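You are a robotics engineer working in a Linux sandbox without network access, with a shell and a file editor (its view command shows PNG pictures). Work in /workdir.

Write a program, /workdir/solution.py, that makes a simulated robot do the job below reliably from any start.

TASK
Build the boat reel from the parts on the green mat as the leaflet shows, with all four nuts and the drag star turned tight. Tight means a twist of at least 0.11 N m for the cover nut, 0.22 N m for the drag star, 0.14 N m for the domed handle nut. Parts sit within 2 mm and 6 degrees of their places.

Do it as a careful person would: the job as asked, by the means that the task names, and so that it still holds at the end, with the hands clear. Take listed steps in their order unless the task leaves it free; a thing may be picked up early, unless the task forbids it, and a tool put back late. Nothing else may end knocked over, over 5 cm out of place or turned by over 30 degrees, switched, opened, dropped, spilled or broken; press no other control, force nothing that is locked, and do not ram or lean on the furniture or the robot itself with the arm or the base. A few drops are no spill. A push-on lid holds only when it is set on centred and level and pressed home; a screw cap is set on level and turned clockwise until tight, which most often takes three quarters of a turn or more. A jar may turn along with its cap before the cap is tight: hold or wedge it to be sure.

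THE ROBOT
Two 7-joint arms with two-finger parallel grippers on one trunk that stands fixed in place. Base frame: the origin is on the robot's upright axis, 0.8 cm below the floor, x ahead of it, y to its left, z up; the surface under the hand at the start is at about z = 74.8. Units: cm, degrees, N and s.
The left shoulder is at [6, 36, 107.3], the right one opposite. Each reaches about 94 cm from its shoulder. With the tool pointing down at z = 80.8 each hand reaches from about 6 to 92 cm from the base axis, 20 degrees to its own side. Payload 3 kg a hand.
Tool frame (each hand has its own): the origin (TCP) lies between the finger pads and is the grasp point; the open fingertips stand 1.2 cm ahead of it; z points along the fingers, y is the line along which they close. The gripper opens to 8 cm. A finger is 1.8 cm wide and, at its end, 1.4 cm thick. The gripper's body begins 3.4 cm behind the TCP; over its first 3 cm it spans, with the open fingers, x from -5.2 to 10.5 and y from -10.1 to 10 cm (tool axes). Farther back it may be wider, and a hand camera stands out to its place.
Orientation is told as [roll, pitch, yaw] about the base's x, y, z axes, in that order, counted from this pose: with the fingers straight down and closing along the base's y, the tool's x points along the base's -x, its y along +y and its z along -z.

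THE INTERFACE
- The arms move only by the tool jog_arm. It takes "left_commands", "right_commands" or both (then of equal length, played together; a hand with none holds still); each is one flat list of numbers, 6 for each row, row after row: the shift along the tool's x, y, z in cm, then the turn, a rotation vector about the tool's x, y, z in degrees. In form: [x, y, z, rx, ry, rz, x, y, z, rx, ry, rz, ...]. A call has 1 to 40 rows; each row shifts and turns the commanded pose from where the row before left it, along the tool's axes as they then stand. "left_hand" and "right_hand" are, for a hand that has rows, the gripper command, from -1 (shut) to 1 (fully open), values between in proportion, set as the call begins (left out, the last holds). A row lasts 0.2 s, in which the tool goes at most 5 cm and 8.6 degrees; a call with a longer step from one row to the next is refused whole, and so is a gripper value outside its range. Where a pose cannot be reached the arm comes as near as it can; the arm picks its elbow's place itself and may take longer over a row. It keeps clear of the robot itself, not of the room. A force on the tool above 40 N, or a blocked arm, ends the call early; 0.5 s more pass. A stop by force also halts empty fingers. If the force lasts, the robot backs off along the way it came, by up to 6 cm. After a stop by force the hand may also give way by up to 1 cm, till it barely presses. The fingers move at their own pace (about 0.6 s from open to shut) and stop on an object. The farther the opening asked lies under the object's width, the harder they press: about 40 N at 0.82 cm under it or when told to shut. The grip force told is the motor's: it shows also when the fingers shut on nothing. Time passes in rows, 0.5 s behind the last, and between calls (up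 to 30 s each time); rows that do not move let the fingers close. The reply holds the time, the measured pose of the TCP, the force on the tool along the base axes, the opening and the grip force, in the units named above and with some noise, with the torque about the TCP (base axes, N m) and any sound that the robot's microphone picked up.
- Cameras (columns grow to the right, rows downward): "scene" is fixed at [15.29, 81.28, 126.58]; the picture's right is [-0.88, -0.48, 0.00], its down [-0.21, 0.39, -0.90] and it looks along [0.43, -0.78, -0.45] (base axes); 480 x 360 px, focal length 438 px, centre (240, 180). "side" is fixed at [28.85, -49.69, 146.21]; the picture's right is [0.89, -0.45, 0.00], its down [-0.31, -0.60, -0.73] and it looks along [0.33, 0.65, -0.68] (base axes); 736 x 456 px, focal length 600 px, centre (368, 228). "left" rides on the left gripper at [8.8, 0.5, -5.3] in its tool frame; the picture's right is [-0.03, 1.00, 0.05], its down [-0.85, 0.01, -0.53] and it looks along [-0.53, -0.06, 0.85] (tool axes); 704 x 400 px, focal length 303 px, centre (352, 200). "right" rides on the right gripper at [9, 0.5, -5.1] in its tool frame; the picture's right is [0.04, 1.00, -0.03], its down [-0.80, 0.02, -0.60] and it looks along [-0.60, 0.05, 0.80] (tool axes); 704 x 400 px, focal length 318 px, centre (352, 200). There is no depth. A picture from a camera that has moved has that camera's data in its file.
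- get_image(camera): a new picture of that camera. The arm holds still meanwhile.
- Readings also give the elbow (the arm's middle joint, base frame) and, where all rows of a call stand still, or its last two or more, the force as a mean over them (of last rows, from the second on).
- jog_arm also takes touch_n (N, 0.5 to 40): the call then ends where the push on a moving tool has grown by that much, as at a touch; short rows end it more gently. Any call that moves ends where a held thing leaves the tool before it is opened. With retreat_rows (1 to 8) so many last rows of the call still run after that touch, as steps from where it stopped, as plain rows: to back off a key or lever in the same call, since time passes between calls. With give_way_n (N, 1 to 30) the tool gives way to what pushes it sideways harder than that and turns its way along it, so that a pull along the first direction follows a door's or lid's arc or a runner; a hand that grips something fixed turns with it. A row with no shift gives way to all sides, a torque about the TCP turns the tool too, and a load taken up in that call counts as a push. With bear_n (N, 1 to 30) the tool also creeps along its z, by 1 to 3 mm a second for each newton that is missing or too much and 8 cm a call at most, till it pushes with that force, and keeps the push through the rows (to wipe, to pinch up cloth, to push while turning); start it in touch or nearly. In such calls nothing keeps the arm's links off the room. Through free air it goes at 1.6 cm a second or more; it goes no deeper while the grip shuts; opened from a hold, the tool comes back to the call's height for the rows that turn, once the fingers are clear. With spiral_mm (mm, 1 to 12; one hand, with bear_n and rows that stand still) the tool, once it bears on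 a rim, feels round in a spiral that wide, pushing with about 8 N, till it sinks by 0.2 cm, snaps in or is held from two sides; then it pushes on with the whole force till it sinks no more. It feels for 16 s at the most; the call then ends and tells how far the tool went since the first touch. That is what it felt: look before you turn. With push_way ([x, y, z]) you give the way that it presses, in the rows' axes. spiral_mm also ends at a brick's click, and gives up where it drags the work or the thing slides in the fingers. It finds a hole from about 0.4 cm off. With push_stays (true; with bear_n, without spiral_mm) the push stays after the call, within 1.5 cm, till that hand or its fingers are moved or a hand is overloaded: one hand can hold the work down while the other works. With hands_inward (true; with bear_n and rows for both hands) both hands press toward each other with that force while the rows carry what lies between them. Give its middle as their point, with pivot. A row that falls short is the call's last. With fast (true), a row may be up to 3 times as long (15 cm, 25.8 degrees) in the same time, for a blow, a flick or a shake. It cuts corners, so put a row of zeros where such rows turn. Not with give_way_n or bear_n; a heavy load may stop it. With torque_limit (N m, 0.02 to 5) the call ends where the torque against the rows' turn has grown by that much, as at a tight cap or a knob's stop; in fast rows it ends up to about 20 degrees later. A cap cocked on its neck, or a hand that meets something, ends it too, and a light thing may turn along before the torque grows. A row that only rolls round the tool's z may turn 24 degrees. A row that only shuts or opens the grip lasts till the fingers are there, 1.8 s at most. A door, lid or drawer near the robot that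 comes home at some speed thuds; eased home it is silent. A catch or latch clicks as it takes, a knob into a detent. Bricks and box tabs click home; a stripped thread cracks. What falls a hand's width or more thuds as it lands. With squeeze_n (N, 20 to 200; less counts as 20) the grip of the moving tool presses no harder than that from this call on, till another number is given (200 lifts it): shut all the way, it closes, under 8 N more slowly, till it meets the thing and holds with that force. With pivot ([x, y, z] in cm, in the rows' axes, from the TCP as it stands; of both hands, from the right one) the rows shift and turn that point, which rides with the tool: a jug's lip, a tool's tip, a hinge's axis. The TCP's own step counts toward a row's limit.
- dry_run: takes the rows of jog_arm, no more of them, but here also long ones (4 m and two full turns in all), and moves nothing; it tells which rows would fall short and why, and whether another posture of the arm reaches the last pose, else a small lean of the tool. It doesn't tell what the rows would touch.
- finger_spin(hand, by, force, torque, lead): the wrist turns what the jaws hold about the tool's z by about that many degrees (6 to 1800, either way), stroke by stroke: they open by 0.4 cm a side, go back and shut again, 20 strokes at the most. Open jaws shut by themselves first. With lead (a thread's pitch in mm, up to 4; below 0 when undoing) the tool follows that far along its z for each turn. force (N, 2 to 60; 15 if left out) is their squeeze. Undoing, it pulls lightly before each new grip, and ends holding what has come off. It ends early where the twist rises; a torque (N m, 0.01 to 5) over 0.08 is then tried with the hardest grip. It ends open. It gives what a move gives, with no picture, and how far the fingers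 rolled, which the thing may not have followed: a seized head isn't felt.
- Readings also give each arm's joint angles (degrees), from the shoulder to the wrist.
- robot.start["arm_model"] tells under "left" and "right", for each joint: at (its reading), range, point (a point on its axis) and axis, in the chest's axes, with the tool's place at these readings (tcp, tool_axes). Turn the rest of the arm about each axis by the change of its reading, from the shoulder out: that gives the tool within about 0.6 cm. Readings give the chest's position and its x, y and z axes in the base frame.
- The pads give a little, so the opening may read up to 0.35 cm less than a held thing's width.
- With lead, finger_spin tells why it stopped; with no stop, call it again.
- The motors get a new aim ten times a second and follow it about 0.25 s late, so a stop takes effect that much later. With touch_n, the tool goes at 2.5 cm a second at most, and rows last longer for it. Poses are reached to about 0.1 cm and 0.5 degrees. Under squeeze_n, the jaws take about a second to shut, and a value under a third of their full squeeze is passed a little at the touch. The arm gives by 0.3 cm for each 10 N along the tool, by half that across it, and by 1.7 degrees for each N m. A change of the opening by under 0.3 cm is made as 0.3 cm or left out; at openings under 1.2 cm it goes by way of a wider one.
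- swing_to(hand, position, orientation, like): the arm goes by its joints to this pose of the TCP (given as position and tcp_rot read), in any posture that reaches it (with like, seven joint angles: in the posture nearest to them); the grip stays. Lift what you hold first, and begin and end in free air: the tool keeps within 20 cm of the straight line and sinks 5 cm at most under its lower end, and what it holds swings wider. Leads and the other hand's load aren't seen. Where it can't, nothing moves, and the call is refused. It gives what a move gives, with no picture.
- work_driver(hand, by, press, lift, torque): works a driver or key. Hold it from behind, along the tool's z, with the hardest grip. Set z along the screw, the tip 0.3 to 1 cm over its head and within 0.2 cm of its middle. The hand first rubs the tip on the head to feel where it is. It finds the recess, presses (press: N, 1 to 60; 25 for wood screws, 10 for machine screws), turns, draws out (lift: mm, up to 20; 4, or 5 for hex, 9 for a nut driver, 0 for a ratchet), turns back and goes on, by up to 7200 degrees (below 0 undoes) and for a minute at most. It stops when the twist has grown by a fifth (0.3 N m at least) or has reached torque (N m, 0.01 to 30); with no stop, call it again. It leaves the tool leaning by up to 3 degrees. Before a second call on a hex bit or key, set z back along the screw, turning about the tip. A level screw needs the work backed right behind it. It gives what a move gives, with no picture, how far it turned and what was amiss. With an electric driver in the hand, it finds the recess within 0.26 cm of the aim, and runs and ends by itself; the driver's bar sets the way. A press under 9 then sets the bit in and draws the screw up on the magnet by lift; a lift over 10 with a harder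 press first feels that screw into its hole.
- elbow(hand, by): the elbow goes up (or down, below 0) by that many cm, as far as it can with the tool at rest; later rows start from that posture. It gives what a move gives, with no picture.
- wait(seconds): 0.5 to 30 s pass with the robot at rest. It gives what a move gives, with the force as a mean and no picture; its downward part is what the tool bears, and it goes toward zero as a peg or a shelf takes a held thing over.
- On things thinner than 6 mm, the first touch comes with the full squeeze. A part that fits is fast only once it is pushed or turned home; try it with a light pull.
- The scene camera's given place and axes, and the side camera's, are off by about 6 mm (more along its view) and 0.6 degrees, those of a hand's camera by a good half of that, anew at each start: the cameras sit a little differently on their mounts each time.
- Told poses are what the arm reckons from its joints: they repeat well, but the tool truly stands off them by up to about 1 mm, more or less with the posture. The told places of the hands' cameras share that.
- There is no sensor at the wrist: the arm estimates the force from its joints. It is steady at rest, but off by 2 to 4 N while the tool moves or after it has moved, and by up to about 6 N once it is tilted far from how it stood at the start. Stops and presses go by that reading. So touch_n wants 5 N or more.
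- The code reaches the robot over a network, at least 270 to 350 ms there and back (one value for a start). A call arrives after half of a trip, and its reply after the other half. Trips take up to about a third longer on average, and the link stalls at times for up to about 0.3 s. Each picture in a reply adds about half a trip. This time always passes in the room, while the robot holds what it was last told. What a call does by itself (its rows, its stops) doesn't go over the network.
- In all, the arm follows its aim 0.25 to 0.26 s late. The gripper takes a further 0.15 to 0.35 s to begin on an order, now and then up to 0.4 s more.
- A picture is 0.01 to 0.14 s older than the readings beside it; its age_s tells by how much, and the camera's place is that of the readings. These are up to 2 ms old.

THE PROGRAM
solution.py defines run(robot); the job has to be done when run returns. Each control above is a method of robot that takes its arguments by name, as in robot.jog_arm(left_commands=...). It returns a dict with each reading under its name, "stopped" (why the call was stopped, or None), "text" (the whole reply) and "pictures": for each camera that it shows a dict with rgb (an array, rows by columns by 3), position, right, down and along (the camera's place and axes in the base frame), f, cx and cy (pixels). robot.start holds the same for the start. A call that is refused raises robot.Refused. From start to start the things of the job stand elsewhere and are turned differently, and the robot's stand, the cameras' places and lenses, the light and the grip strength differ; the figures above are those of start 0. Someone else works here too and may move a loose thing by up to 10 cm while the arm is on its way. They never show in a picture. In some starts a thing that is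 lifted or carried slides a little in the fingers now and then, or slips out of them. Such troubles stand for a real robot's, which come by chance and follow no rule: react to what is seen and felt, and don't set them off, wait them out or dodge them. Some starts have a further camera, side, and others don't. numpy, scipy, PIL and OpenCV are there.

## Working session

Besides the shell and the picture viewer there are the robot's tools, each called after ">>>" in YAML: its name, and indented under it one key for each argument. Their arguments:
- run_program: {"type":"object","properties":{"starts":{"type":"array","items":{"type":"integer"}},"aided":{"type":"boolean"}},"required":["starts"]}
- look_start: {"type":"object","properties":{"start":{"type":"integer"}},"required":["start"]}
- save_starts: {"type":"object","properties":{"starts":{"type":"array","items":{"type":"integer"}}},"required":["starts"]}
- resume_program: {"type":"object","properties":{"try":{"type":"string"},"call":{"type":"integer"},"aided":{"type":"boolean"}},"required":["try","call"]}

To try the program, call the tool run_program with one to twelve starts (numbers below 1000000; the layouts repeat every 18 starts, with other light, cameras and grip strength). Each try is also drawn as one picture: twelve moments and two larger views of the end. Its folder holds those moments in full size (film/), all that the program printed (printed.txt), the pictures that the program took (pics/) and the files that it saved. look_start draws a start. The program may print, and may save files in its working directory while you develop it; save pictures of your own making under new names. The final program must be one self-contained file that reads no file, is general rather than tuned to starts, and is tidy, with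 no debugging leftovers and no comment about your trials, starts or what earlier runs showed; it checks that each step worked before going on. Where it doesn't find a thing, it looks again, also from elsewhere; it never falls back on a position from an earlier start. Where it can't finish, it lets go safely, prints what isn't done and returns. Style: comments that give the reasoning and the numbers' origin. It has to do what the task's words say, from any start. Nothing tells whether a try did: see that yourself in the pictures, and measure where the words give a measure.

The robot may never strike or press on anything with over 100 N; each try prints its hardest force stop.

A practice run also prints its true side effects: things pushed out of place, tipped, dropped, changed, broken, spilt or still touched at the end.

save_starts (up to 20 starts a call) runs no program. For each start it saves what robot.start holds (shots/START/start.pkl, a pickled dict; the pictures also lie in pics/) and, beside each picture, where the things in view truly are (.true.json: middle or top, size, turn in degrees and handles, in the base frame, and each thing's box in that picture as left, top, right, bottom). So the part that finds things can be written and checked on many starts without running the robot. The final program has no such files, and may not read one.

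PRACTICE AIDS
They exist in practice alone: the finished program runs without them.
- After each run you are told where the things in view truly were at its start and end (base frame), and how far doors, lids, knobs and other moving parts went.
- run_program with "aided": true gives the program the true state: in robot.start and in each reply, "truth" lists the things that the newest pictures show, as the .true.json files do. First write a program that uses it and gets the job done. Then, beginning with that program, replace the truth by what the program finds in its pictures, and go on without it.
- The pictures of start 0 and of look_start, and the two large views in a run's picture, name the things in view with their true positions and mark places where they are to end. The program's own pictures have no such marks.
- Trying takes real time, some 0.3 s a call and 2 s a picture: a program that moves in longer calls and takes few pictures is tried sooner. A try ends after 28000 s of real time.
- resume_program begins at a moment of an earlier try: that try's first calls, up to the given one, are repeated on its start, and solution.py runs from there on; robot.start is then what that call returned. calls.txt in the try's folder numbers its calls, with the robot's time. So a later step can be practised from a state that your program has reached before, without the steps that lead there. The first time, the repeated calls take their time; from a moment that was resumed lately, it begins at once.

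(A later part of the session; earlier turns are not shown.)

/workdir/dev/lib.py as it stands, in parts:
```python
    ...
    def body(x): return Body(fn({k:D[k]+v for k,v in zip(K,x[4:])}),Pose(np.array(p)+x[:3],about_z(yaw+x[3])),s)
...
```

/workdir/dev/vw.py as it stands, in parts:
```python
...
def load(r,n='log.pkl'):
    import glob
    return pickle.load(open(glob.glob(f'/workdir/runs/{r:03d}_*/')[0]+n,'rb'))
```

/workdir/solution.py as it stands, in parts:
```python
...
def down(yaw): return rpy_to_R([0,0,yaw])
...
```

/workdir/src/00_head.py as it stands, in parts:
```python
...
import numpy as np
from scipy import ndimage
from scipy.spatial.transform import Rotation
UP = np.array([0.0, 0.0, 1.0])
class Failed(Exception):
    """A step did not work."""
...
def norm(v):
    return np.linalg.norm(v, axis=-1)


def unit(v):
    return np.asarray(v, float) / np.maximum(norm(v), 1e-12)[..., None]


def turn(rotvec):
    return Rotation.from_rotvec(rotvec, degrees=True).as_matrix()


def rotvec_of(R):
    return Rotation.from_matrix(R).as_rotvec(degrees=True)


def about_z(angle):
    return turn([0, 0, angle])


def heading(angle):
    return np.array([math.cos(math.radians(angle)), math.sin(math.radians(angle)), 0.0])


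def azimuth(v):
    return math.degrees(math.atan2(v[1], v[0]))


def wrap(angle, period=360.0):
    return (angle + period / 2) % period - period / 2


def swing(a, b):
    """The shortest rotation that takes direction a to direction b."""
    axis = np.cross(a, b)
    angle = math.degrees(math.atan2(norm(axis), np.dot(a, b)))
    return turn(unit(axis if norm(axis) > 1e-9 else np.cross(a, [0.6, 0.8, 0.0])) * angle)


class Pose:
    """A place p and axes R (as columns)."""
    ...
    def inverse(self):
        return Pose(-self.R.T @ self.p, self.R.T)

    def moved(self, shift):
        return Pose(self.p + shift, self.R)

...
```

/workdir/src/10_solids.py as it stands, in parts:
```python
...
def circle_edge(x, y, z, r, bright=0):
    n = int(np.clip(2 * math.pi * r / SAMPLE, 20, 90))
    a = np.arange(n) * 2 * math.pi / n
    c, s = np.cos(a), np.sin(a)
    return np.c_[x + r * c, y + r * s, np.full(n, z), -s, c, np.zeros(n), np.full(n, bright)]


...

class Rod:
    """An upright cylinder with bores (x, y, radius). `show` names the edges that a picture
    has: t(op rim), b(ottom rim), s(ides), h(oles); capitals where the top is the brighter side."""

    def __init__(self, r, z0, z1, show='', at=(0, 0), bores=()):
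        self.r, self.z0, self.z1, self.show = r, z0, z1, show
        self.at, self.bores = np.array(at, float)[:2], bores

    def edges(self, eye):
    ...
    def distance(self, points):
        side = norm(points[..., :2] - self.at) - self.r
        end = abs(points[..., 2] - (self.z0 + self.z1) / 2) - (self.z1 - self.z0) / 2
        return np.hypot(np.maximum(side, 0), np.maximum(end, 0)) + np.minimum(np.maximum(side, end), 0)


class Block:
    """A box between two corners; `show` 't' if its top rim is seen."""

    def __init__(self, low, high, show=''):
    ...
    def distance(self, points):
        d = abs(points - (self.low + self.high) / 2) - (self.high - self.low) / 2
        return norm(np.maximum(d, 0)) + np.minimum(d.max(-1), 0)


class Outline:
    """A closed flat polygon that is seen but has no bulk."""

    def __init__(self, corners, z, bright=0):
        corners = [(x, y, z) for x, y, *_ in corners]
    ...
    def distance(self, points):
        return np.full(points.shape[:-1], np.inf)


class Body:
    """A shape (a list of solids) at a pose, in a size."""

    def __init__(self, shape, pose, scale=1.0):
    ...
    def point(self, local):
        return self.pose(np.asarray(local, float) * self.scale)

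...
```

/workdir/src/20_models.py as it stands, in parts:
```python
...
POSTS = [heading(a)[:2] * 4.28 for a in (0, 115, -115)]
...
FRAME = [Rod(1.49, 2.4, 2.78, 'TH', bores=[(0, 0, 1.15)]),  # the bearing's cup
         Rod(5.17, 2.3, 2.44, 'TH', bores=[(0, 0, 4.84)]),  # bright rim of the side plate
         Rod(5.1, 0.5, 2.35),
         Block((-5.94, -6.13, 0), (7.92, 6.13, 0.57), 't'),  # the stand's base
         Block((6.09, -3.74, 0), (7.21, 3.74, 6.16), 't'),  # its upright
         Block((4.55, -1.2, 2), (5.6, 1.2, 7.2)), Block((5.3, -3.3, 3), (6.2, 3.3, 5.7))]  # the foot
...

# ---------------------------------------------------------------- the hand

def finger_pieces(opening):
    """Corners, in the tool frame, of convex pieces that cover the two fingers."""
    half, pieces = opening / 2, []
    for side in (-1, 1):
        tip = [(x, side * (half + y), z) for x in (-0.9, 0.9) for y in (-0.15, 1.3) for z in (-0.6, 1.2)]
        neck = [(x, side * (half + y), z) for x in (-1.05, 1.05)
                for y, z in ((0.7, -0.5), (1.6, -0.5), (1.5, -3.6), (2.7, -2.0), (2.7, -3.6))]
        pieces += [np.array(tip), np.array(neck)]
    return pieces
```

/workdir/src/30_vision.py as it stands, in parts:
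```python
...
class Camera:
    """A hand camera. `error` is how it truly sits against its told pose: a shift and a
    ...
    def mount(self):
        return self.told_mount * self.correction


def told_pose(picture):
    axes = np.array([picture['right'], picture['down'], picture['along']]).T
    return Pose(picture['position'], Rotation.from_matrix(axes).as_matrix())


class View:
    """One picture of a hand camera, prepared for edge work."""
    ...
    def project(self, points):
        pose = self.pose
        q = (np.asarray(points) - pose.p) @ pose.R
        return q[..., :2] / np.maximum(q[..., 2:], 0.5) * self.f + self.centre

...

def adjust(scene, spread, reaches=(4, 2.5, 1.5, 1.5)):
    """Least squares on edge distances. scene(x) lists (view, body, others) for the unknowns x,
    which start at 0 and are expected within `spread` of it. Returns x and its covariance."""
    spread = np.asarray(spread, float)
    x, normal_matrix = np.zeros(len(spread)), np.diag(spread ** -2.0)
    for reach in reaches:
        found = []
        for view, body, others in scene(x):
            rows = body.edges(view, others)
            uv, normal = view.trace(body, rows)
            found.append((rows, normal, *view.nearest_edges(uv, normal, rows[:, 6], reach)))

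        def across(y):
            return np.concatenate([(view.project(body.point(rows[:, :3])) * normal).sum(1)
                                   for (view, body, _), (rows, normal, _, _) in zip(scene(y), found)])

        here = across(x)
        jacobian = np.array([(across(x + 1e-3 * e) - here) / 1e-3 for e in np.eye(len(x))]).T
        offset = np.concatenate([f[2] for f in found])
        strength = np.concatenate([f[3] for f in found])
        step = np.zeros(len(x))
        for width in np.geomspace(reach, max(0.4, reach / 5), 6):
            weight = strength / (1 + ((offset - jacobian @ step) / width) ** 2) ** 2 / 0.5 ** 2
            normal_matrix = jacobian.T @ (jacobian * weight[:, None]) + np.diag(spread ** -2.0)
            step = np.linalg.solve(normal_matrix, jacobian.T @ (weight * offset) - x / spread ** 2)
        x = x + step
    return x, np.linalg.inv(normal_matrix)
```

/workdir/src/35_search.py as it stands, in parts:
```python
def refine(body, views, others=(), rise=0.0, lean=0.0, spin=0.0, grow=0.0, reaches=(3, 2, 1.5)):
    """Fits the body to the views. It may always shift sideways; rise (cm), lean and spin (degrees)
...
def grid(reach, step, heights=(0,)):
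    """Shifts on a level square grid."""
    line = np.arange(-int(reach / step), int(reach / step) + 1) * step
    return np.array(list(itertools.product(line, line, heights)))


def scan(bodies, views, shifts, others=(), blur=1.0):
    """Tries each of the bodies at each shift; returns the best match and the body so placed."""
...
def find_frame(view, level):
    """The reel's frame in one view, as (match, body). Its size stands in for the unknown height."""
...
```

View /workdir/v/a.png

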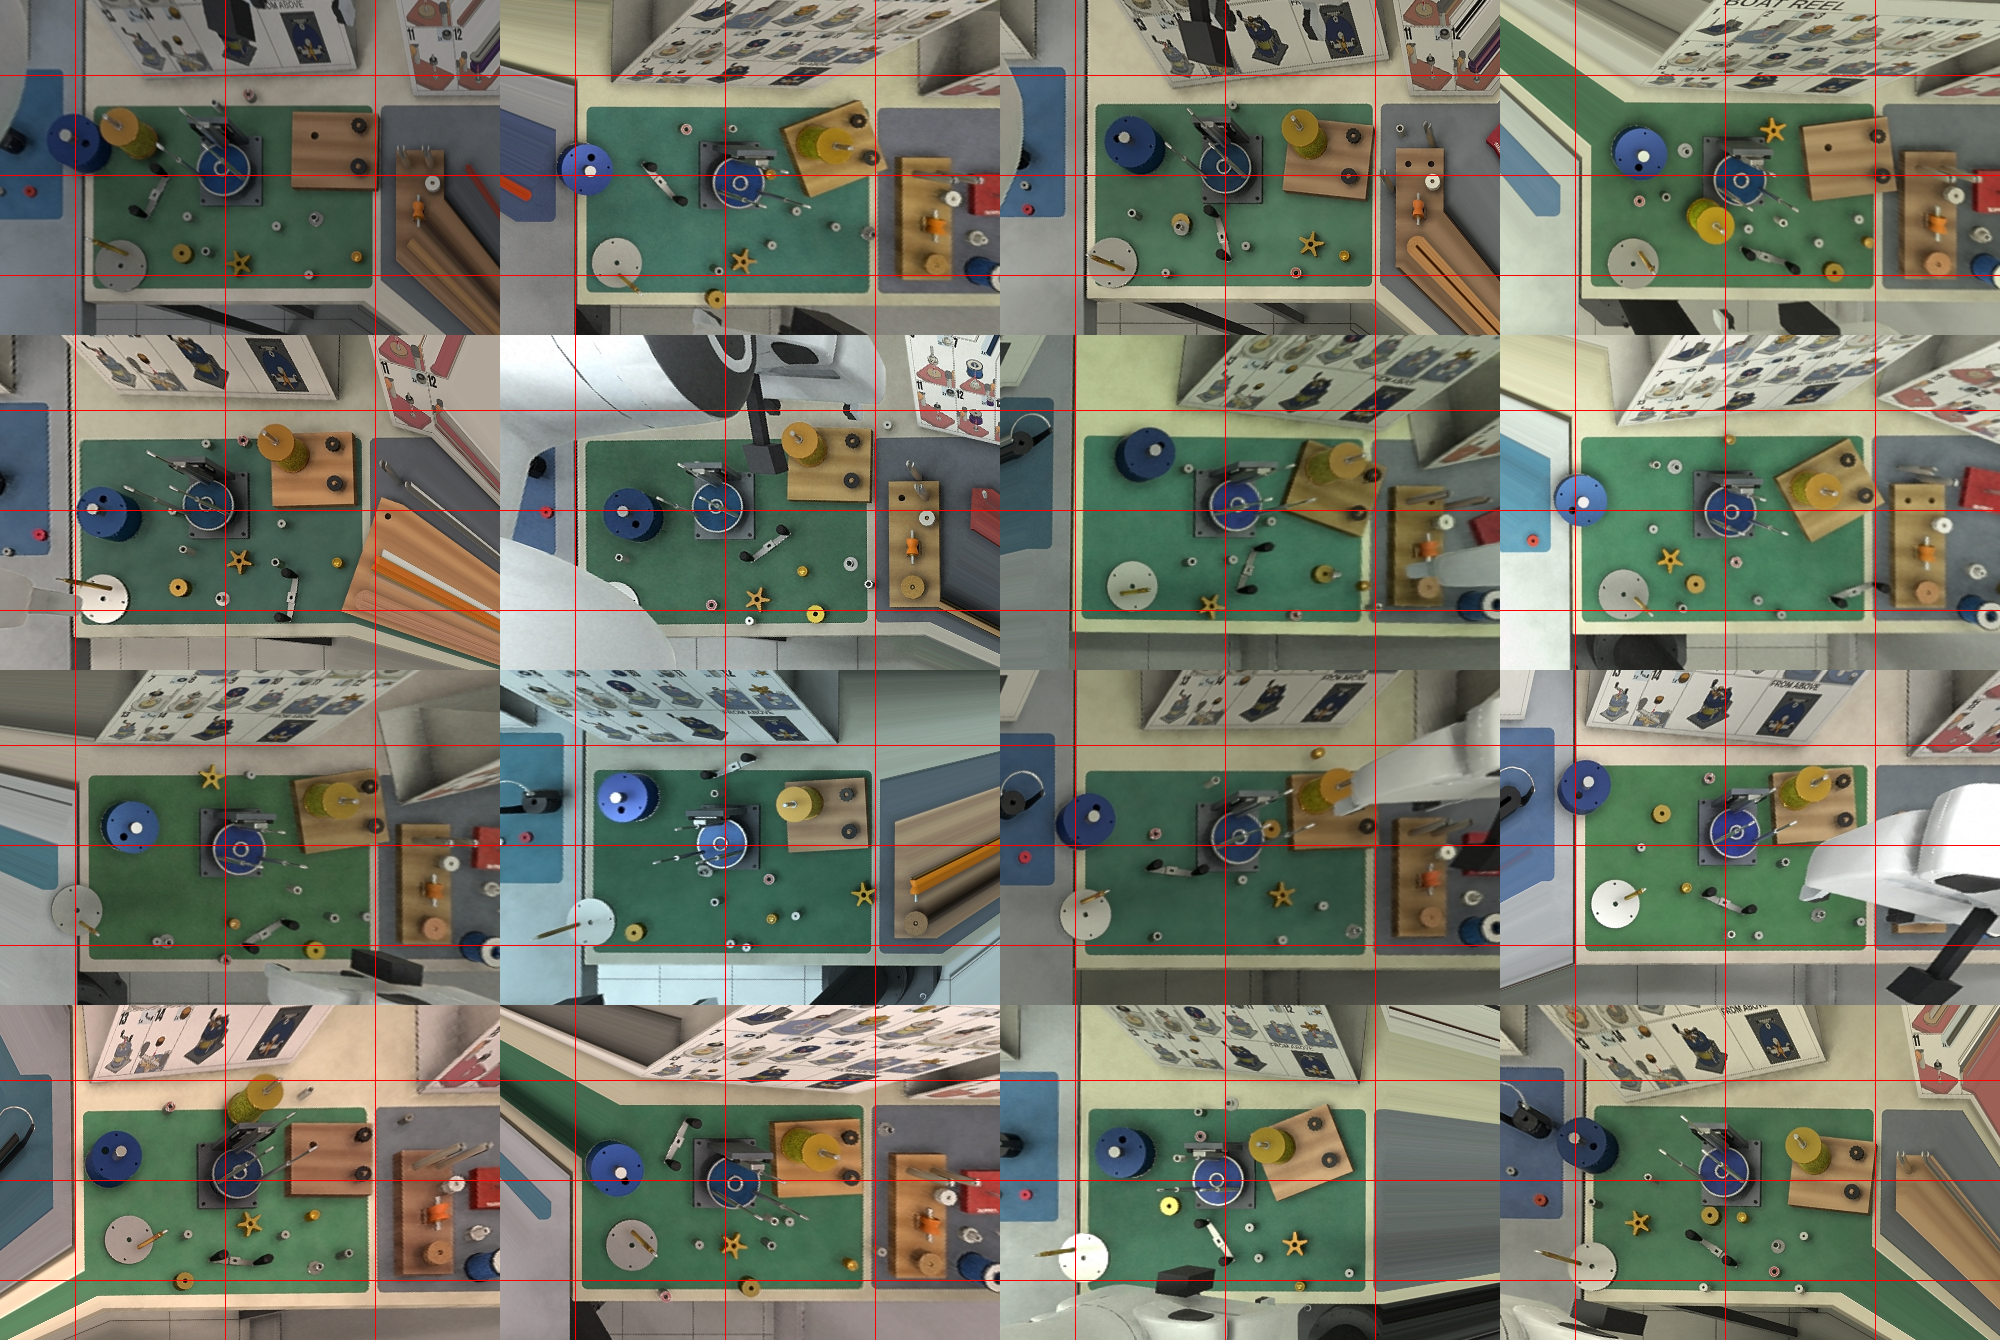

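```bash
cd /workdir && python3 - <<'E'
s=open('src/10_solids.py').read()
s=s.replace('''        return np.hypot(np.maximum(side, 0), np.maximum(end, 0)) + np.minimum(np.maximum(side, end), 0)

''','''        return np.hypot(np.maximum(side, 0), np.maximum(end, 0)) + np.minimum(np.maximum(side, end), 0)

    def surface(self, step):
        return np.vstack([circle_edge(*self.at, z, self.r)[::2, :3] for z in spaced(self.z0, self.z1, step)])

''')
s=s.replace('''        return norm(np.maximum(d, 0)) + np.minimum(d.max(-1), 0)

''','''        return norm(np.maximum(d, 0)) + np.minimum(d.max(-1), 0)

    def surface(self, step):
        (x0, y0, z0), (x1, y1, z1) = self.low, self.high
        return tapered_box([(z0, x0, x1, y0, y1), (z1, x0, x1, y0, y1)], step)

''')
s=s.replace('''        return np.full(points.shape[:-1], np.inf)

''','''        return np.full(points.shape[:-1], np.inf)

    def surface(self, step):
        return np.vstack(self.rows)[::3, :3]

''')
s=s.replace('''class Rod:''','''def spaced(a, b, step):
    return np.linspace(a, b, math.ceil(np.max(abs(np.subtract(b, a))) / step) + 1)


def tapered_box(sections, step):
    """Points on the skin of a body whose cross sections (z, x0, x1, y0, y1) are rectangles."""
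    slices = np.vstack([spaced(a, b, step) for a, b in zip(sections, sections[1:])])
    points = []
    for i, (z, x0, x1, y0, y1) in enumerate(slices):
        points += [(x, y, z) for x in spaced(x0, x1, step) for y in spaced(y0, y1, step)
                   if i in (0, len(slices) - 1) or x in (x0, x1) or y in (y0, y1)]
    return np.unique(np.round(points, 3), axis=0)


class Rod:''')
open('src/10_solids.py','w').write(s)
s=open('src/20_models.py').read()
s=s[:s.index('def finger_pieces')]+'''# Cross sections (z, x0, x1, y0, y1) in the tool frame; a finger's y counts from its pad.

TIP = 1.2  # the fingertips stand this far ahead of the TCP
FINGER_TIP = [(TIP, -0.9, 0.9, 0, 1.3), (-0.6, -0.9, 0.9, 0, 1.35)]
FINGER_NECK = [(-0.6, -1.05, 1.05, 0.7, 1.6), (-2.3, -1.05, 1.05, 1.6, 2.7), (-3.6, -1.05, 1.05, 1.2, 2.7)]
FINGER = np.vstack([tapered_box(FINGER_TIP, 0.35), tapered_box(FINGER_NECK, 0.45)])
HOUSING = np.vstack([
    tapered_box([(-3.4, -1.9, 1.9, -10.1, 10.1), (-9.4, -2.6, 2.6, -10.1, 10.1)], 0.7),
    tapered_box([(-4.7, -5.2, -2.0, -2.0, 2.0), (-10, -5.2, -2.0, -2.0, 2.0)], 0.7),  # box at the back
    tapered_box([(-4.3, 7.5, 11.5, -2.0, 2.0), (-8.0, 7.0, 11.5, -2.0, 2.0)], 1.0),  # camera
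    tapered_box([(-7.0, 7.0, 9.0, -0.8, 0.8), (-10, 2.5, 5.0, -0.8, 0.8)], 0.7),  # its stalk
    tapered_box([(-9.4, -5.0, 5.0, -5.0, 5.0), (-13, -8.0, 8.0, -8.0, 8.0), (-24, -8.0, 8.0, -8.0, 8.0)], 2.5)])


def finger_points(opening):
    return np.vstack([(FINGER + (0, opening / 2, 0)) * (1, side, 1) for side in (-1, 1)])


def finger_pieces(opening):
    """Corners of convex pieces that cover the two fingers."""
    return [np.array([(x, side * (opening / 2 + y), z) for z, *across in piece
                      for x in across[:2] for y in across[2:]])
            for side in (-1, 1) for piece in (FINGER_TIP, FINGER_NECK)]


'''
s=s.replace("the hand\n\n#","the hand\n#")
open('src/20_models.py','w').write(s)
E
cat > src/40_arm.py <<'E'
# ---------------------------------------------------------------- one arm

DOWN = np.diag([-1.0, 1.0, -1.0])  # tool axes at roll = pitch = yaw = 0
STILL = [0.0] * 6
# Lengths from robot.start["arm_model"]: shoulder to elbow, elbow to wrist, and from the wrist
# to the TCP along and across the tool; the forearm's roll axis is 12.1 degrees off its length.
UPPER_ARM, FOREARM, WRIST_ALONG, WRIST_ACROSS, FOREARM_SKEW = 32.66, 39.28, 20.7, 8.8, 12.1


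def tool_axes(yaw, tilt=0.0):
    """Fingers down, turned by yaw, then tilted about the closing line toward the camera's side."""
    return about_z(yaw) @ DOWN @ turn([0, tilt, 0])


class Arm:
    """Moves one arm to poses in the base frame and keeps its latest readings."""

    def __init__(self, robot, name):
        self.robot, self.name, self.side = robot, name, 1 if name == 'left' else -1
        self.shoulder = np.add(robot.start['chest position'], robot.start['arm_model'][name]['point'][0])
        self.roll_range = robot.start['arm_model'][name]['range'][6]
        self.read(robot.start)
        self.aim = self.pose  # the commanded pose, from which jog_arm counts
        picture = robot.start['pictures'].get(name) or self.picture()
        self.camera = Camera(self.pose.inverse() * told_pose(picture))
        self.load = None  # the held part's body, in the tool frame
        self.frame = None  # the reel's frame as this arm's camera places it

    def read(self, reply):
        def own(key):
            return np.array(reply[f'{self.name}_{key}'], float)

        R = Rotation.from_euler('xyz', own('tcp_rot'), degrees=True).as_matrix() @ DOWN
        self.pose, self.force, self.torque = Pose(own('position'), R), own('force'), own('ft_torque')
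        self.opening, self.grip_force = float(own('gripper_width')), float(own('grip_force'))
        self.joints, self.elbow = own('joint angles'), own('elbow')
        return reply

    def picture(self):
        return self.robot.get_image(camera=self.name)['pictures'][self.name]

    def look(self):
        return View(self.picture(), self.camera, self.opening)

    def posture(self, tool):
        """With the elbow up: the wrist's place, its bend (joint 6) and its roll (joint 7)."""
        z, forearm = tool.R[:, 2], unit((tool.p - self.shoulder) * (1, 1, 0))
        for _ in range(5):
            out = unit(forearm - z * (forearm @ z))
            wrist = tool.p - WRIST_ALONG * z - WRIST_ACROSS * out
            reach, line = norm(wrist - self.shoulder), unit(wrist - self.shoulder)
            cosine = (reach ** 2 + FOREARM ** 2 - UPPER_ARM ** 2) / (2 * reach * FOREARM)
            dip = math.acos(np.clip(cosine, -1, 1)) + math.radians(FOREARM_SKEW)
            forearm = unit(forearm + 3 * (line * math.cos(dip) - unit(UP - line * line[2]) * math.sin(dip)))
        bend = math.degrees(math.acos(np.clip(forearm @ z, -1, 1))) * np.sign(np.cross(z, out) @ np.cross(line, UP))
        roll = -self.side * math.degrees(math.atan2(out @ tool.R[:, 1], -out @ tool.R[:, 0]))
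        middle = np.mean(self.roll_range)
        return wrist, bend, middle + wrap(roll - middle)

    def reaches(self, tool, spare=1.0):
        """Whether the pose keeps off the arm's limits; spare scales the margins."""
        wrist, bend, roll = self.posture(tool)
        return (norm(wrist - self.shoulder) < UPPER_ARM + FOREARM - 0.5 - spare
                and norm((wrist - self.shoulder)[:2]) > 21 + 2 * spare and 6 + 4 * spare < bend < 165
                and self.roll_range[0] + 6 + 6 * spare < roll < self.roll_range[1] - 6 - 6 * spare)

    def between(self, a, b, step=4.0, twist=7.5):
        """Poses from a (not included) to b, rolling the way round that joint 7 allows."""
        lean = rotvec_of(swing(a.R[:, 2], b.R[:, 2]))
        expected = (self.side * (self.posture(a)[2] - self.posture(b)[2])
                    + azimuth(a.p - self.shoulder) - azimuth(b.p - self.shoulder))
        roll = expected + wrap(rotvec_of((turn(lean) @ a.R).T @ b.R)[2] - expected)
        n = max(1, math.ceil(max(norm(b.p - a.p) / step, math.hypot(norm(lean), roll) / twist)))
        return [Pose(a.p + (b.p - a.p) * t, turn(lean * t) @ a.R @ about_z(roll * t))
                for t in np.arange(1, n + 1) / n]

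    def jog(self, rows, **options):
        options[self.name + '_commands'] = [float(x) for row in rows for x in row]
        return self.read(self.robot.jog_arm(**options))

    def follow(self, poses, rest=0, **options):
        """Runs through the poses, then rests for some rows. False if it stopped or fell short."""
        poses = list(poses) + [poses[-1]] * rest
        for first in range(0, len(poses), 40):
            leg = [self.aim] + poses[first:first + 40]
            steps = [a.inverse() * b for a, b in zip(leg, leg[1:])]
            reply = self.jog([[*s.p, *rotvec_of(s.R)] for s in steps], **options)
            self.aim = leg[-1]
            miss = self.aim.inverse() * self.pose
            if reply['stopped'] or 'short' in reply['text'] or norm(miss.p) > 1.2:
                self.aim = self.pose
                return False
        return True

    def go(self, goal, step=4.0, **options):
        return self.follow(self.between(self.aim, goal, step), **options)

    def shift(self, way, step=4.0, **options):
        return self.go(self.aim.moved(way), step, **options)

    def steer(self, goal, step=1.0, **options):
        """Goes to the goal, allowing for how far friction leaves the tool behind its aim."""
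        return self.go(Pose(self.aim.p + goal.p - self.pose.p, goal.R @ self.pose.R.T @ self.aim.R), step, **options)

    def grip(self, opening, **options):
        """Sets the opening and waits till the fingers stand."""
        options[self.name + '_hand'] = float(np.clip(opening / 4 - 1, -1, 1))
        self.jog([STILL] * 4, **options)
        for _ in range(5):
            before = self.opening
            if abs(before - opening) < 0.1:
                break
            self.jog([STILL] * 2)
            if abs(self.opening - before) < 0.03:
                break

    def lift_elbow(self):
        """The elbow drifts sideways as the arm works; poses repeat best with it on top."""
        across = unit(np.cross(UP, self.posture(self.pose)[0] - self.shoulder))
        if abs((self.elbow - self.shoulder) @ across) > 7:
            try:
                self.read(self.robot.elbow(hand=self.name, by=15))
            except self.robot.Refused:
                pass


E
cat > src/50_bench.py <<'E'
# ---------------------------------------------------------------- the bench

class Bench:
    """What is known to stand on the table, and moves that keep clear of it."""

    def __init__(self, robot):
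        self.robot = robot
        self.arms = [Arm(robot, 'left'), Arm(robot, 'right')]
        self.active = None
        self.frame = None
        self.fixtures = {}
        self.parts = []

    @property
    def level(self):
        return self.frame.pose.p[2]

    def bodies(self, but=()):
        return [self.frame, *self.fixtures.values(), *(p.body for p in self.parts if p.body and p not in but)]

    def gap(self, points, but=()):
        """The least distance from the points to anything on the table."""
        points = points[points[:, 2] < self.level + 36]
        return min(body.distance(points).min() for body in self.bodies(but)) if len(points) else 9.0

    def is_free(self, arm, tool, margin):
        points = [HOUSING[::3], finger_points(arm.opening)[::4]]
        if arm.load:
            points += [arm.load.point(solid.surface(1.0)) for solid in arm.load.shape]
        points = tool(np.vstack(points))
        return points[:, 2].min() > self.level + margin and self.gap(points) > margin

    def route(self, arm, goal):
        """The lowest free way to the goal: straight, or up, across and down."""
        start = arm.aim
        stops = [[start, goal]]
        for z in np.arange(min(start.p[2], goal.p[2]) + 2, self.level + 36, 2.0):
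            stops.append([start] + [end.moved(UP * (z - end.p[2])) for end in (start, goal) if z > end.p[2]] + [goal])
        # Where the way would stretch or fold the arm too far, pass a pose in mid reach.
        way = unit(unit((start.p - arm.shoulder) * (1, 1, 0)) + unit((goal.p - arm.shoulder) * (1, 1, 0)))
        roll = (arm.posture(start)[2] + arm.posture(goal)[2]) / 2
        middle = Pose([*(arm.shoulder + 55 * way)[:2], self.level + 28], tool_axes(azimuth(way) + arm.side * roll))
        stops += [[start, start.moved(UP * rise), middle, goal.moved(UP * rise), goal] for rise in (0, 5, 10, 15, 20)]
        for corners in stops:
            legs = [arm.between(a, b) for a, b in zip(corners, corners[1:])]
            if not all(arm.reaches(pose, 0) for leg in legs for pose in leg):
                continue
            # Straight up from the start and down to the goal was checked when these were chosen.
            across = [pose for a, b in zip(corners, corners[1:]) if norm((a.p - b.p)[:2]) + norm(a.R - b.R).sum() > 0.01
                      for pose in [a] + arm.between(a, b, 2.0)]
            if all(self.is_free(arm, pose, 1.6) for pose in across):
                return [pose for leg in legs for pose in leg + leg[-1:]]
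        return None

    def travel(self, arm, goal):
        for _ in range(3):
            poses = self.route(arm, goal)
            if poses is None:
                break
            arrived = arm.follow(poses, rest=1)
            arm.lift_elbow()
            if arrived:
                return
        raise Failed(f'the {arm.name} hand found no way')

    def use(self, arm):
        """Parks the other arm out to its own side, and calibrates this one's camera at first use."""
        if arm is not self.active:
            other = self.arms[arm is self.arms[0]]
            way = other.side * 35
            self.travel(other, Pose([*(other.shoulder + 42 * heading(way))[:2], self.level + 34], tool_axes(way)))
            self.active = arm
        if arm.frame is None:
            self.calibrate(arm)
        self.frame = arm.frame

    def aim_camera(self, arm, target, distance, axes):
        """The tool pose that shows the target a little above the picture's middle, clear of the fingers."""
        return Pose(target - axes @ arm.camera.mount(unit([0, -0.1, 1]) * distance), axes)

    def locate_frame(self):
        found = [find_frame(arm.look(), 74.0) for arm in self.arms]
        score, self.frame = max(found, key=lambda f: f[0])
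        if score < 0.5:
            raise Failed('the frame was not found')

    def calibrate(self, arm):
        """Finds how the camera truly sits, together with the frame's pose and size, from pictures
        taken while the hand rolls about its own axis over the frame, and from two tilted ones."""
        arm.grip(8.0)
        first = arm.frame is None and all(a.frame is None for a in self.arms)
        above = self.frame.pose.p + 17 * UP
        way = azimuth(above - arm.shoulder)
        poses = [Pose(above, tool_axes(way + arm.side * roll)) for roll in (85, -5, -95, -185)]
        poses += [self.aim_camera(arm, self.frame.point([0, 0, 5]), d, tool_axes(way + arm.side * roll, tilt))
                  for roll, tilt, d in ((-175, 30, 20), (-90, 30, 21), (-20, -15, 26))]
        views = []
        for pose in poses:
            while not arm.reaches(pose) and norm((pose.p - arm.shoulder)[:2]) > 62:
                pose = pose.moved(-heading(way))
            if arm.reaches(pose) and self.is_free(arm, pose, 2.0):
                self.travel(arm, pose)
                views.append(arm.look())
        rough = self.frame

        def scene(x):
            arm.camera.error = x[:6]
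            arm.frame = Body(FRAME, Pose(rough.pose.p + x[6:9], about_z(rough.pose.yaw + x[9])), rough.scale + x[10])
            return [(view, arm.frame, ()) for view in views]

        # Each view is fitted alone first, as the told camera pose is too far off for one edge search.
        marks = np.array([(*post, z) for post in POSTS for z in (2.4, 9)])
        seen = []
        for view in views:
            alone = scan([rough], [view], grid(2.0, 0.2, np.arange(-1.5, 1.6, 0.5)), blur=1.5)[1]
            alone = refine(alone, [view], rise=1, lean=1, spin=3, grow=0.03, reaches=(5, 3, 2, 1.5))
            seen.append(view.project(alone.point(marks)))
        spread = np.array([0.3] * 3 + [0.5] * 3 + [1, 1, 1, 2, 0.04 if first else 1e-4])

        def misfit(x):
            return np.concatenate([(view.project(frame.point(marks)) - uv).ravel()
                                   for (view, frame, _), uv in zip(scene(x), seen)] + [x / spread])

        guess = optimize.least_squares(misfit, np.zeros(11), loss='soft_l1').x
        scene(adjust(scene, spread, (2.5, 1.5, 1.5), guess)[0])
        self.frame = arm.frame
        return views


E
python3 - <<'E'
s=open('src/30_vision.py').read()
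s=s.replace("def adjust(scene, spread, reaches=(4, 2.5, 1.5, 1.5)):","def adjust(scene, spread, reaches, guess=0.0):")
s=s.replace("which start at 0 and are expected within `spread` of it.","which are expected within `spread` of 0.")
s=s.replace("x, normal_matrix = np.zeros(len(spread)), np","x, normal_matrix = np.zeros(len(spread)) + guess, np")
open('src/30_vision.py','w').write(s)
s=open('src/00_head.py').read()
s=s.replace("from scipy import ndimage","from scipy import ndimage, optimize")
open('src/00_head.py','w').write(s)
E
cat > dev/hooks.py <<'E'

# ======== development hooks ========
import pickle,time,os,sys,traceback
np.set_printoptions(suppress=True,precision=2,linewidth=200)
LOG=[]; TRUTH={}; NCALL=[0]; VERBOSE=[False]; TAG=['']
STD=('time_s','left_','right_','chest','left joints','right joints','taken')
def extra(r): return [l for l in r['text'].split('\n') if not l.startswith(STD)]
class Spy:
    def __init__(s,robot): s._r=robot; s.start=robot.start; s.Refused=robot.Refused; s.note(robot.start)
    def note(s,r):
        if r.get('truth'):
            TRUTH['now']=r['truth']
    def __getattr__(s,n):
        def f(**k):
            NCALL[0]+=1
            r=getattr(s._r,n)(**k); s.note(r); s.last=r
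            a=k.get('hand') or ('left' if 'left_commands' in k else 'right' if 'right_commands' in k else None)
            if a and n!='dry_run' and (VERBOSE[0] or extra(r)):
                o={x:y for x,y in k.items() if 'commands' not in x and x!='hand'}
                print(f'  [{NCALL[0]}]',n if n!='jog_arm' else '',a[0],{x:(round(y,2) if isinstance(y,float) else y) for x,y in o.items()} or '',r[a+'_position'],r[a+'_tcp_rot'],'F',r[a+'_force'],'T',r[a+'_ft_torque'],'w',r[a+'_gripper_width'],r[a+'_grip_force'],' | '.join(extra(r)).replace("the force on the tool changed by as much as was asked; the commanded pose now lies on the row's line, as far along as the tool got",'TOUCH'))
            return r
        return f
_look=Arm.look
def look(self):
    p=dict(self.picture()); v=View(p,self.camera,self.opening); v.id=len(LOG)
    p.update(arm=self.name,p=v.tool.p,R=v.tool.R,w=self.opening,tag=TAG[0],call=NCALL[0],truth=TRUTH.get('now'),by=[f.name for f in traceback.extract_stack()[-4:-1]])
    p['rgb']=cv2.imencode('.png',p['rgb'])[1]; LOG.append(p)
    return v
Arm.look=look
def true(name): return [t for t in TRUTH.get('now',[]) if name in t['name']]
def state(B):
    return dict(arms={a.name:dict(mount=(a.camera.told_mount.p,a.camera.told_mount.R),error=a.camera.error.copy(),frame=a.frame and (a.frame.pose.p,a.frame.pose.R,a.frame.scale),
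        more={k:v for k,v in vars(a.camera).items() if k not in('told_mount','error') and isinstance(v,(float,np.ndarray))}) for a in B.arms},active=B.active and B.active.name)
def dump(B,**more):
    pickle.dump(LOG,open('log.pkl','wb')); pickle.dump(dict(state(B),**more),open('state.pkl','wb'))
def restore(B,S):
    for a in B.arms:
        d=S['arms'][a.name]; a.camera.told_mount=Pose(*d['mount']); a.camera.error=d['error']; vars(a.camera).update(d.get('more',{}))
        if d['frame']: a.frame=Body(FRAME,Pose(*d['frame'][:2]),d['frame'][2])
        if a.name==S['active']: B.active=a; B.frame=a.frame
def loadstate(n,f='state.pkl'):
    import glob
    return pickle.load(open(glob.glob(f'/workdir/runs/{n:03d}_*/')[0]+f,'rb'))
E
cat > dev/b.sh <<'E'
#!/bin/bash
cd /workdir; cat src/*.py dev/hooks.py "${@/#/dev/}" > solution.py; python3 -m py_compile solution.py; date
E
chmod +x dev/b.sh
cat > dev/e4.py <<'E'
def run(robot):
    robot=Spy(robot); B=Bench(robot); L,R=B.arms; t=time.time()
    try:
        B.locate_frame(); print(B.frame.pose.p,B.frame.pose.yaw,B.frame.scale,time.time()-t)
        for a in (L,R):
            TAG[0]='cal'; B.use(a); print(a.name,a.camera.error,a.frame.pose.p,a.frame.pose.yaw,a.frame.scale,time.time()-t,NCALL)
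        TAG[0]='hand'
        B.travel(R,Pose([52,-22,100],tool_axes(90,-50)))
        B.travel(L,Pose([52,8,98],tool_axes(0)))
        for yaw in (0,-45,-90,-180,90):
            L.go(Pose([52,8,98],tool_axes(yaw))); L.lift_elbow()
            R.go(B.aim_camera(R,L.aim.p+[0,0,4],26,tool_axes(90,-48))); R.lift_elbow(); R.look(); LOG[-1]['other']=(L.pose.p,L.pose.R,L.opening)
            if yaw==0:
                R.shift([-2,0,0]); R.look(); LOG[-1]['other']=(L.pose.p,L.pose.R,L.opening); L.grip(2)
        print(time.time()-t,NCALL)
    finally: dump(B)
E
dev/b.sh e4.py
```

```text
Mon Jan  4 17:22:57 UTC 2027
```

>>> run_program:
  starts: [4]
  aided: true

```text
start 4: the program ran to its end; ended at 115 s after 54 calls; force stops 0; side effects: none; picture: runs/006_start4/film.png
truly, at the start (base frame, cm): red sealed bearing middle [75.6, 18.2, 73.6], turned -35.0 degrees; boat reel spool middle [74.3, 7.8, 76.8], turned -77.0 degrees; gear bridge middle [39.7, 40.1, 76.6], turned 67.0 degrees; pinion gear middle [53.2, 6.9, 73.9], turned -139.0 degrees; dark ratchet wheel middle [77.5, -0.3, 75.2], turned -79.0 degrees; brass drive gear middle [44.8, 25.2, 73.6], turned -78.0 degrees; carbon drag disc middle [70.3, -2.0, 75.1], turned 113.0 degrees; pressure plate middle [44.2, 17.1, 73.6], turned -40.0 degrees; gear cover middle [56.1, 40.5, 74.9], turned 93.0 degrees; white spacer sleeve middle [52.2, 24.9, 73.9], turned 104.0 degrees; twin grip handle middle [47.1, 3.4, 74.6], turned 2.0 degrees; cover nut middle [60.9, 7.4, 73.7], turned 147.0 degrees; cover nut middle [73.5, 24.9, 73.7], turned -91.0 degrees; cover nut middle [59.3, 29.0, 73.7], turned -78.0 degrees; drag star middle [52.2, 14.3, 73.6], turned -93.0 degrees; domed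 handle nut middle [55.5, -4.7, 73.8], turned 80.0 degrees
truly, at the end (base frame, cm): red sealed bearing middle [75.6, 18.2, 73.6], turned -35.0 degrees; boat reel spool middle [74.3, 7.8, 76.8], turned -77.0 degrees; gear bridge middle [39.7, 40.1, 76.6], turned 67.0 degrees; pinion gear middle [53.2, 6.9, 73.9], turned -139.0 degrees; dark ratchet wheel middle [77.5, -0.3, 75.2], turned -79.0 degrees; brass drive gear middle [44.8, 25.2, 73.6], turned -78.0 degrees; carbon drag disc middle [70.3, -2.0, 75.1], turned 113.0 degrees; pressure plate middle [44.2, 17.1, 73.6], turned -40.0 degrees; gear cover middle [56.1, 40.5, 74.9], turned 93.0 degrees; white spacer sleeve middle [52.2, 24.9, 73.9], turned 104.0 degrees; twin grip handle middle [47.1, 3.4, 74.6], turned 2.0 degrees; cover nut middle [60.9, 7.4, 73.7], turned 147.0 degrees; cover nut middle [73.5, 24.9, 73.7], turned -91.0 degrees; cover nut middle [59.3, 29.0, 73.7], turned -78.0 degrees; drag star middle [52.2, 14.3, 73.6], turned -93.0 degrees; domed handle nut middle [55.5, -4.7, 73.8], turned 80.0 degrees
[60.65 19.89 74.24] 11.308896810752165 0.9133697953741892 4.202731132507324
  [4] elbow r {'by': 15} [40.47, -60.02, 108.2] [0.2, -0.2, -34.8] F [-1.1, -0.5, -0.3] T [0.11, -0.16, -0.1] w 7.99 0.0 right hand out of reach, approached as far as the arm can: row 1
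  [13] elbow l {'by': 15} [60.59, 19.88, 91.19] [0.1, 0.1, 158.6] F [-0.2, -0.2, 0.1] T [0.01, 0.05, -0.02] w 7.99 0.1 left hand out of reach, approached as far as the arm can: row 1
left [ 0.03 -0.08  0.51 -0.04  0.33 -0.13] [61.39 20.89 73.19] 11.30564393830255 0.9423804378587499 19.22817325592041 [18]
  [32] elbow r {'by': 15} [58.32, 14.51, 95.09] [0.1, -14.9, 65.9] F [0.6, -0.9, 0.8] T [0.08, -0.08, 0.03] w 7.99 0.1 right hand out of reach, approached as far as the arm can: row 1
right [-0.05 -0.02 -0.17  0.21  0.21 -0.33] [61.35 20.79 73.02] 11.703551581912205 0.9423917429222246 34.494285583496094 [33]
  [52] elbow l {'by': 15} [51.95, 8.05, 97.84] [0.0, 0.1, 89.9] F [0.8, 0.1, -0.7] T [0.0, 0.12, 0.15] w 2.01 0.0 left hand out of reach, approached as far as the arm can: row 1
52.28018546104431 [54]
```

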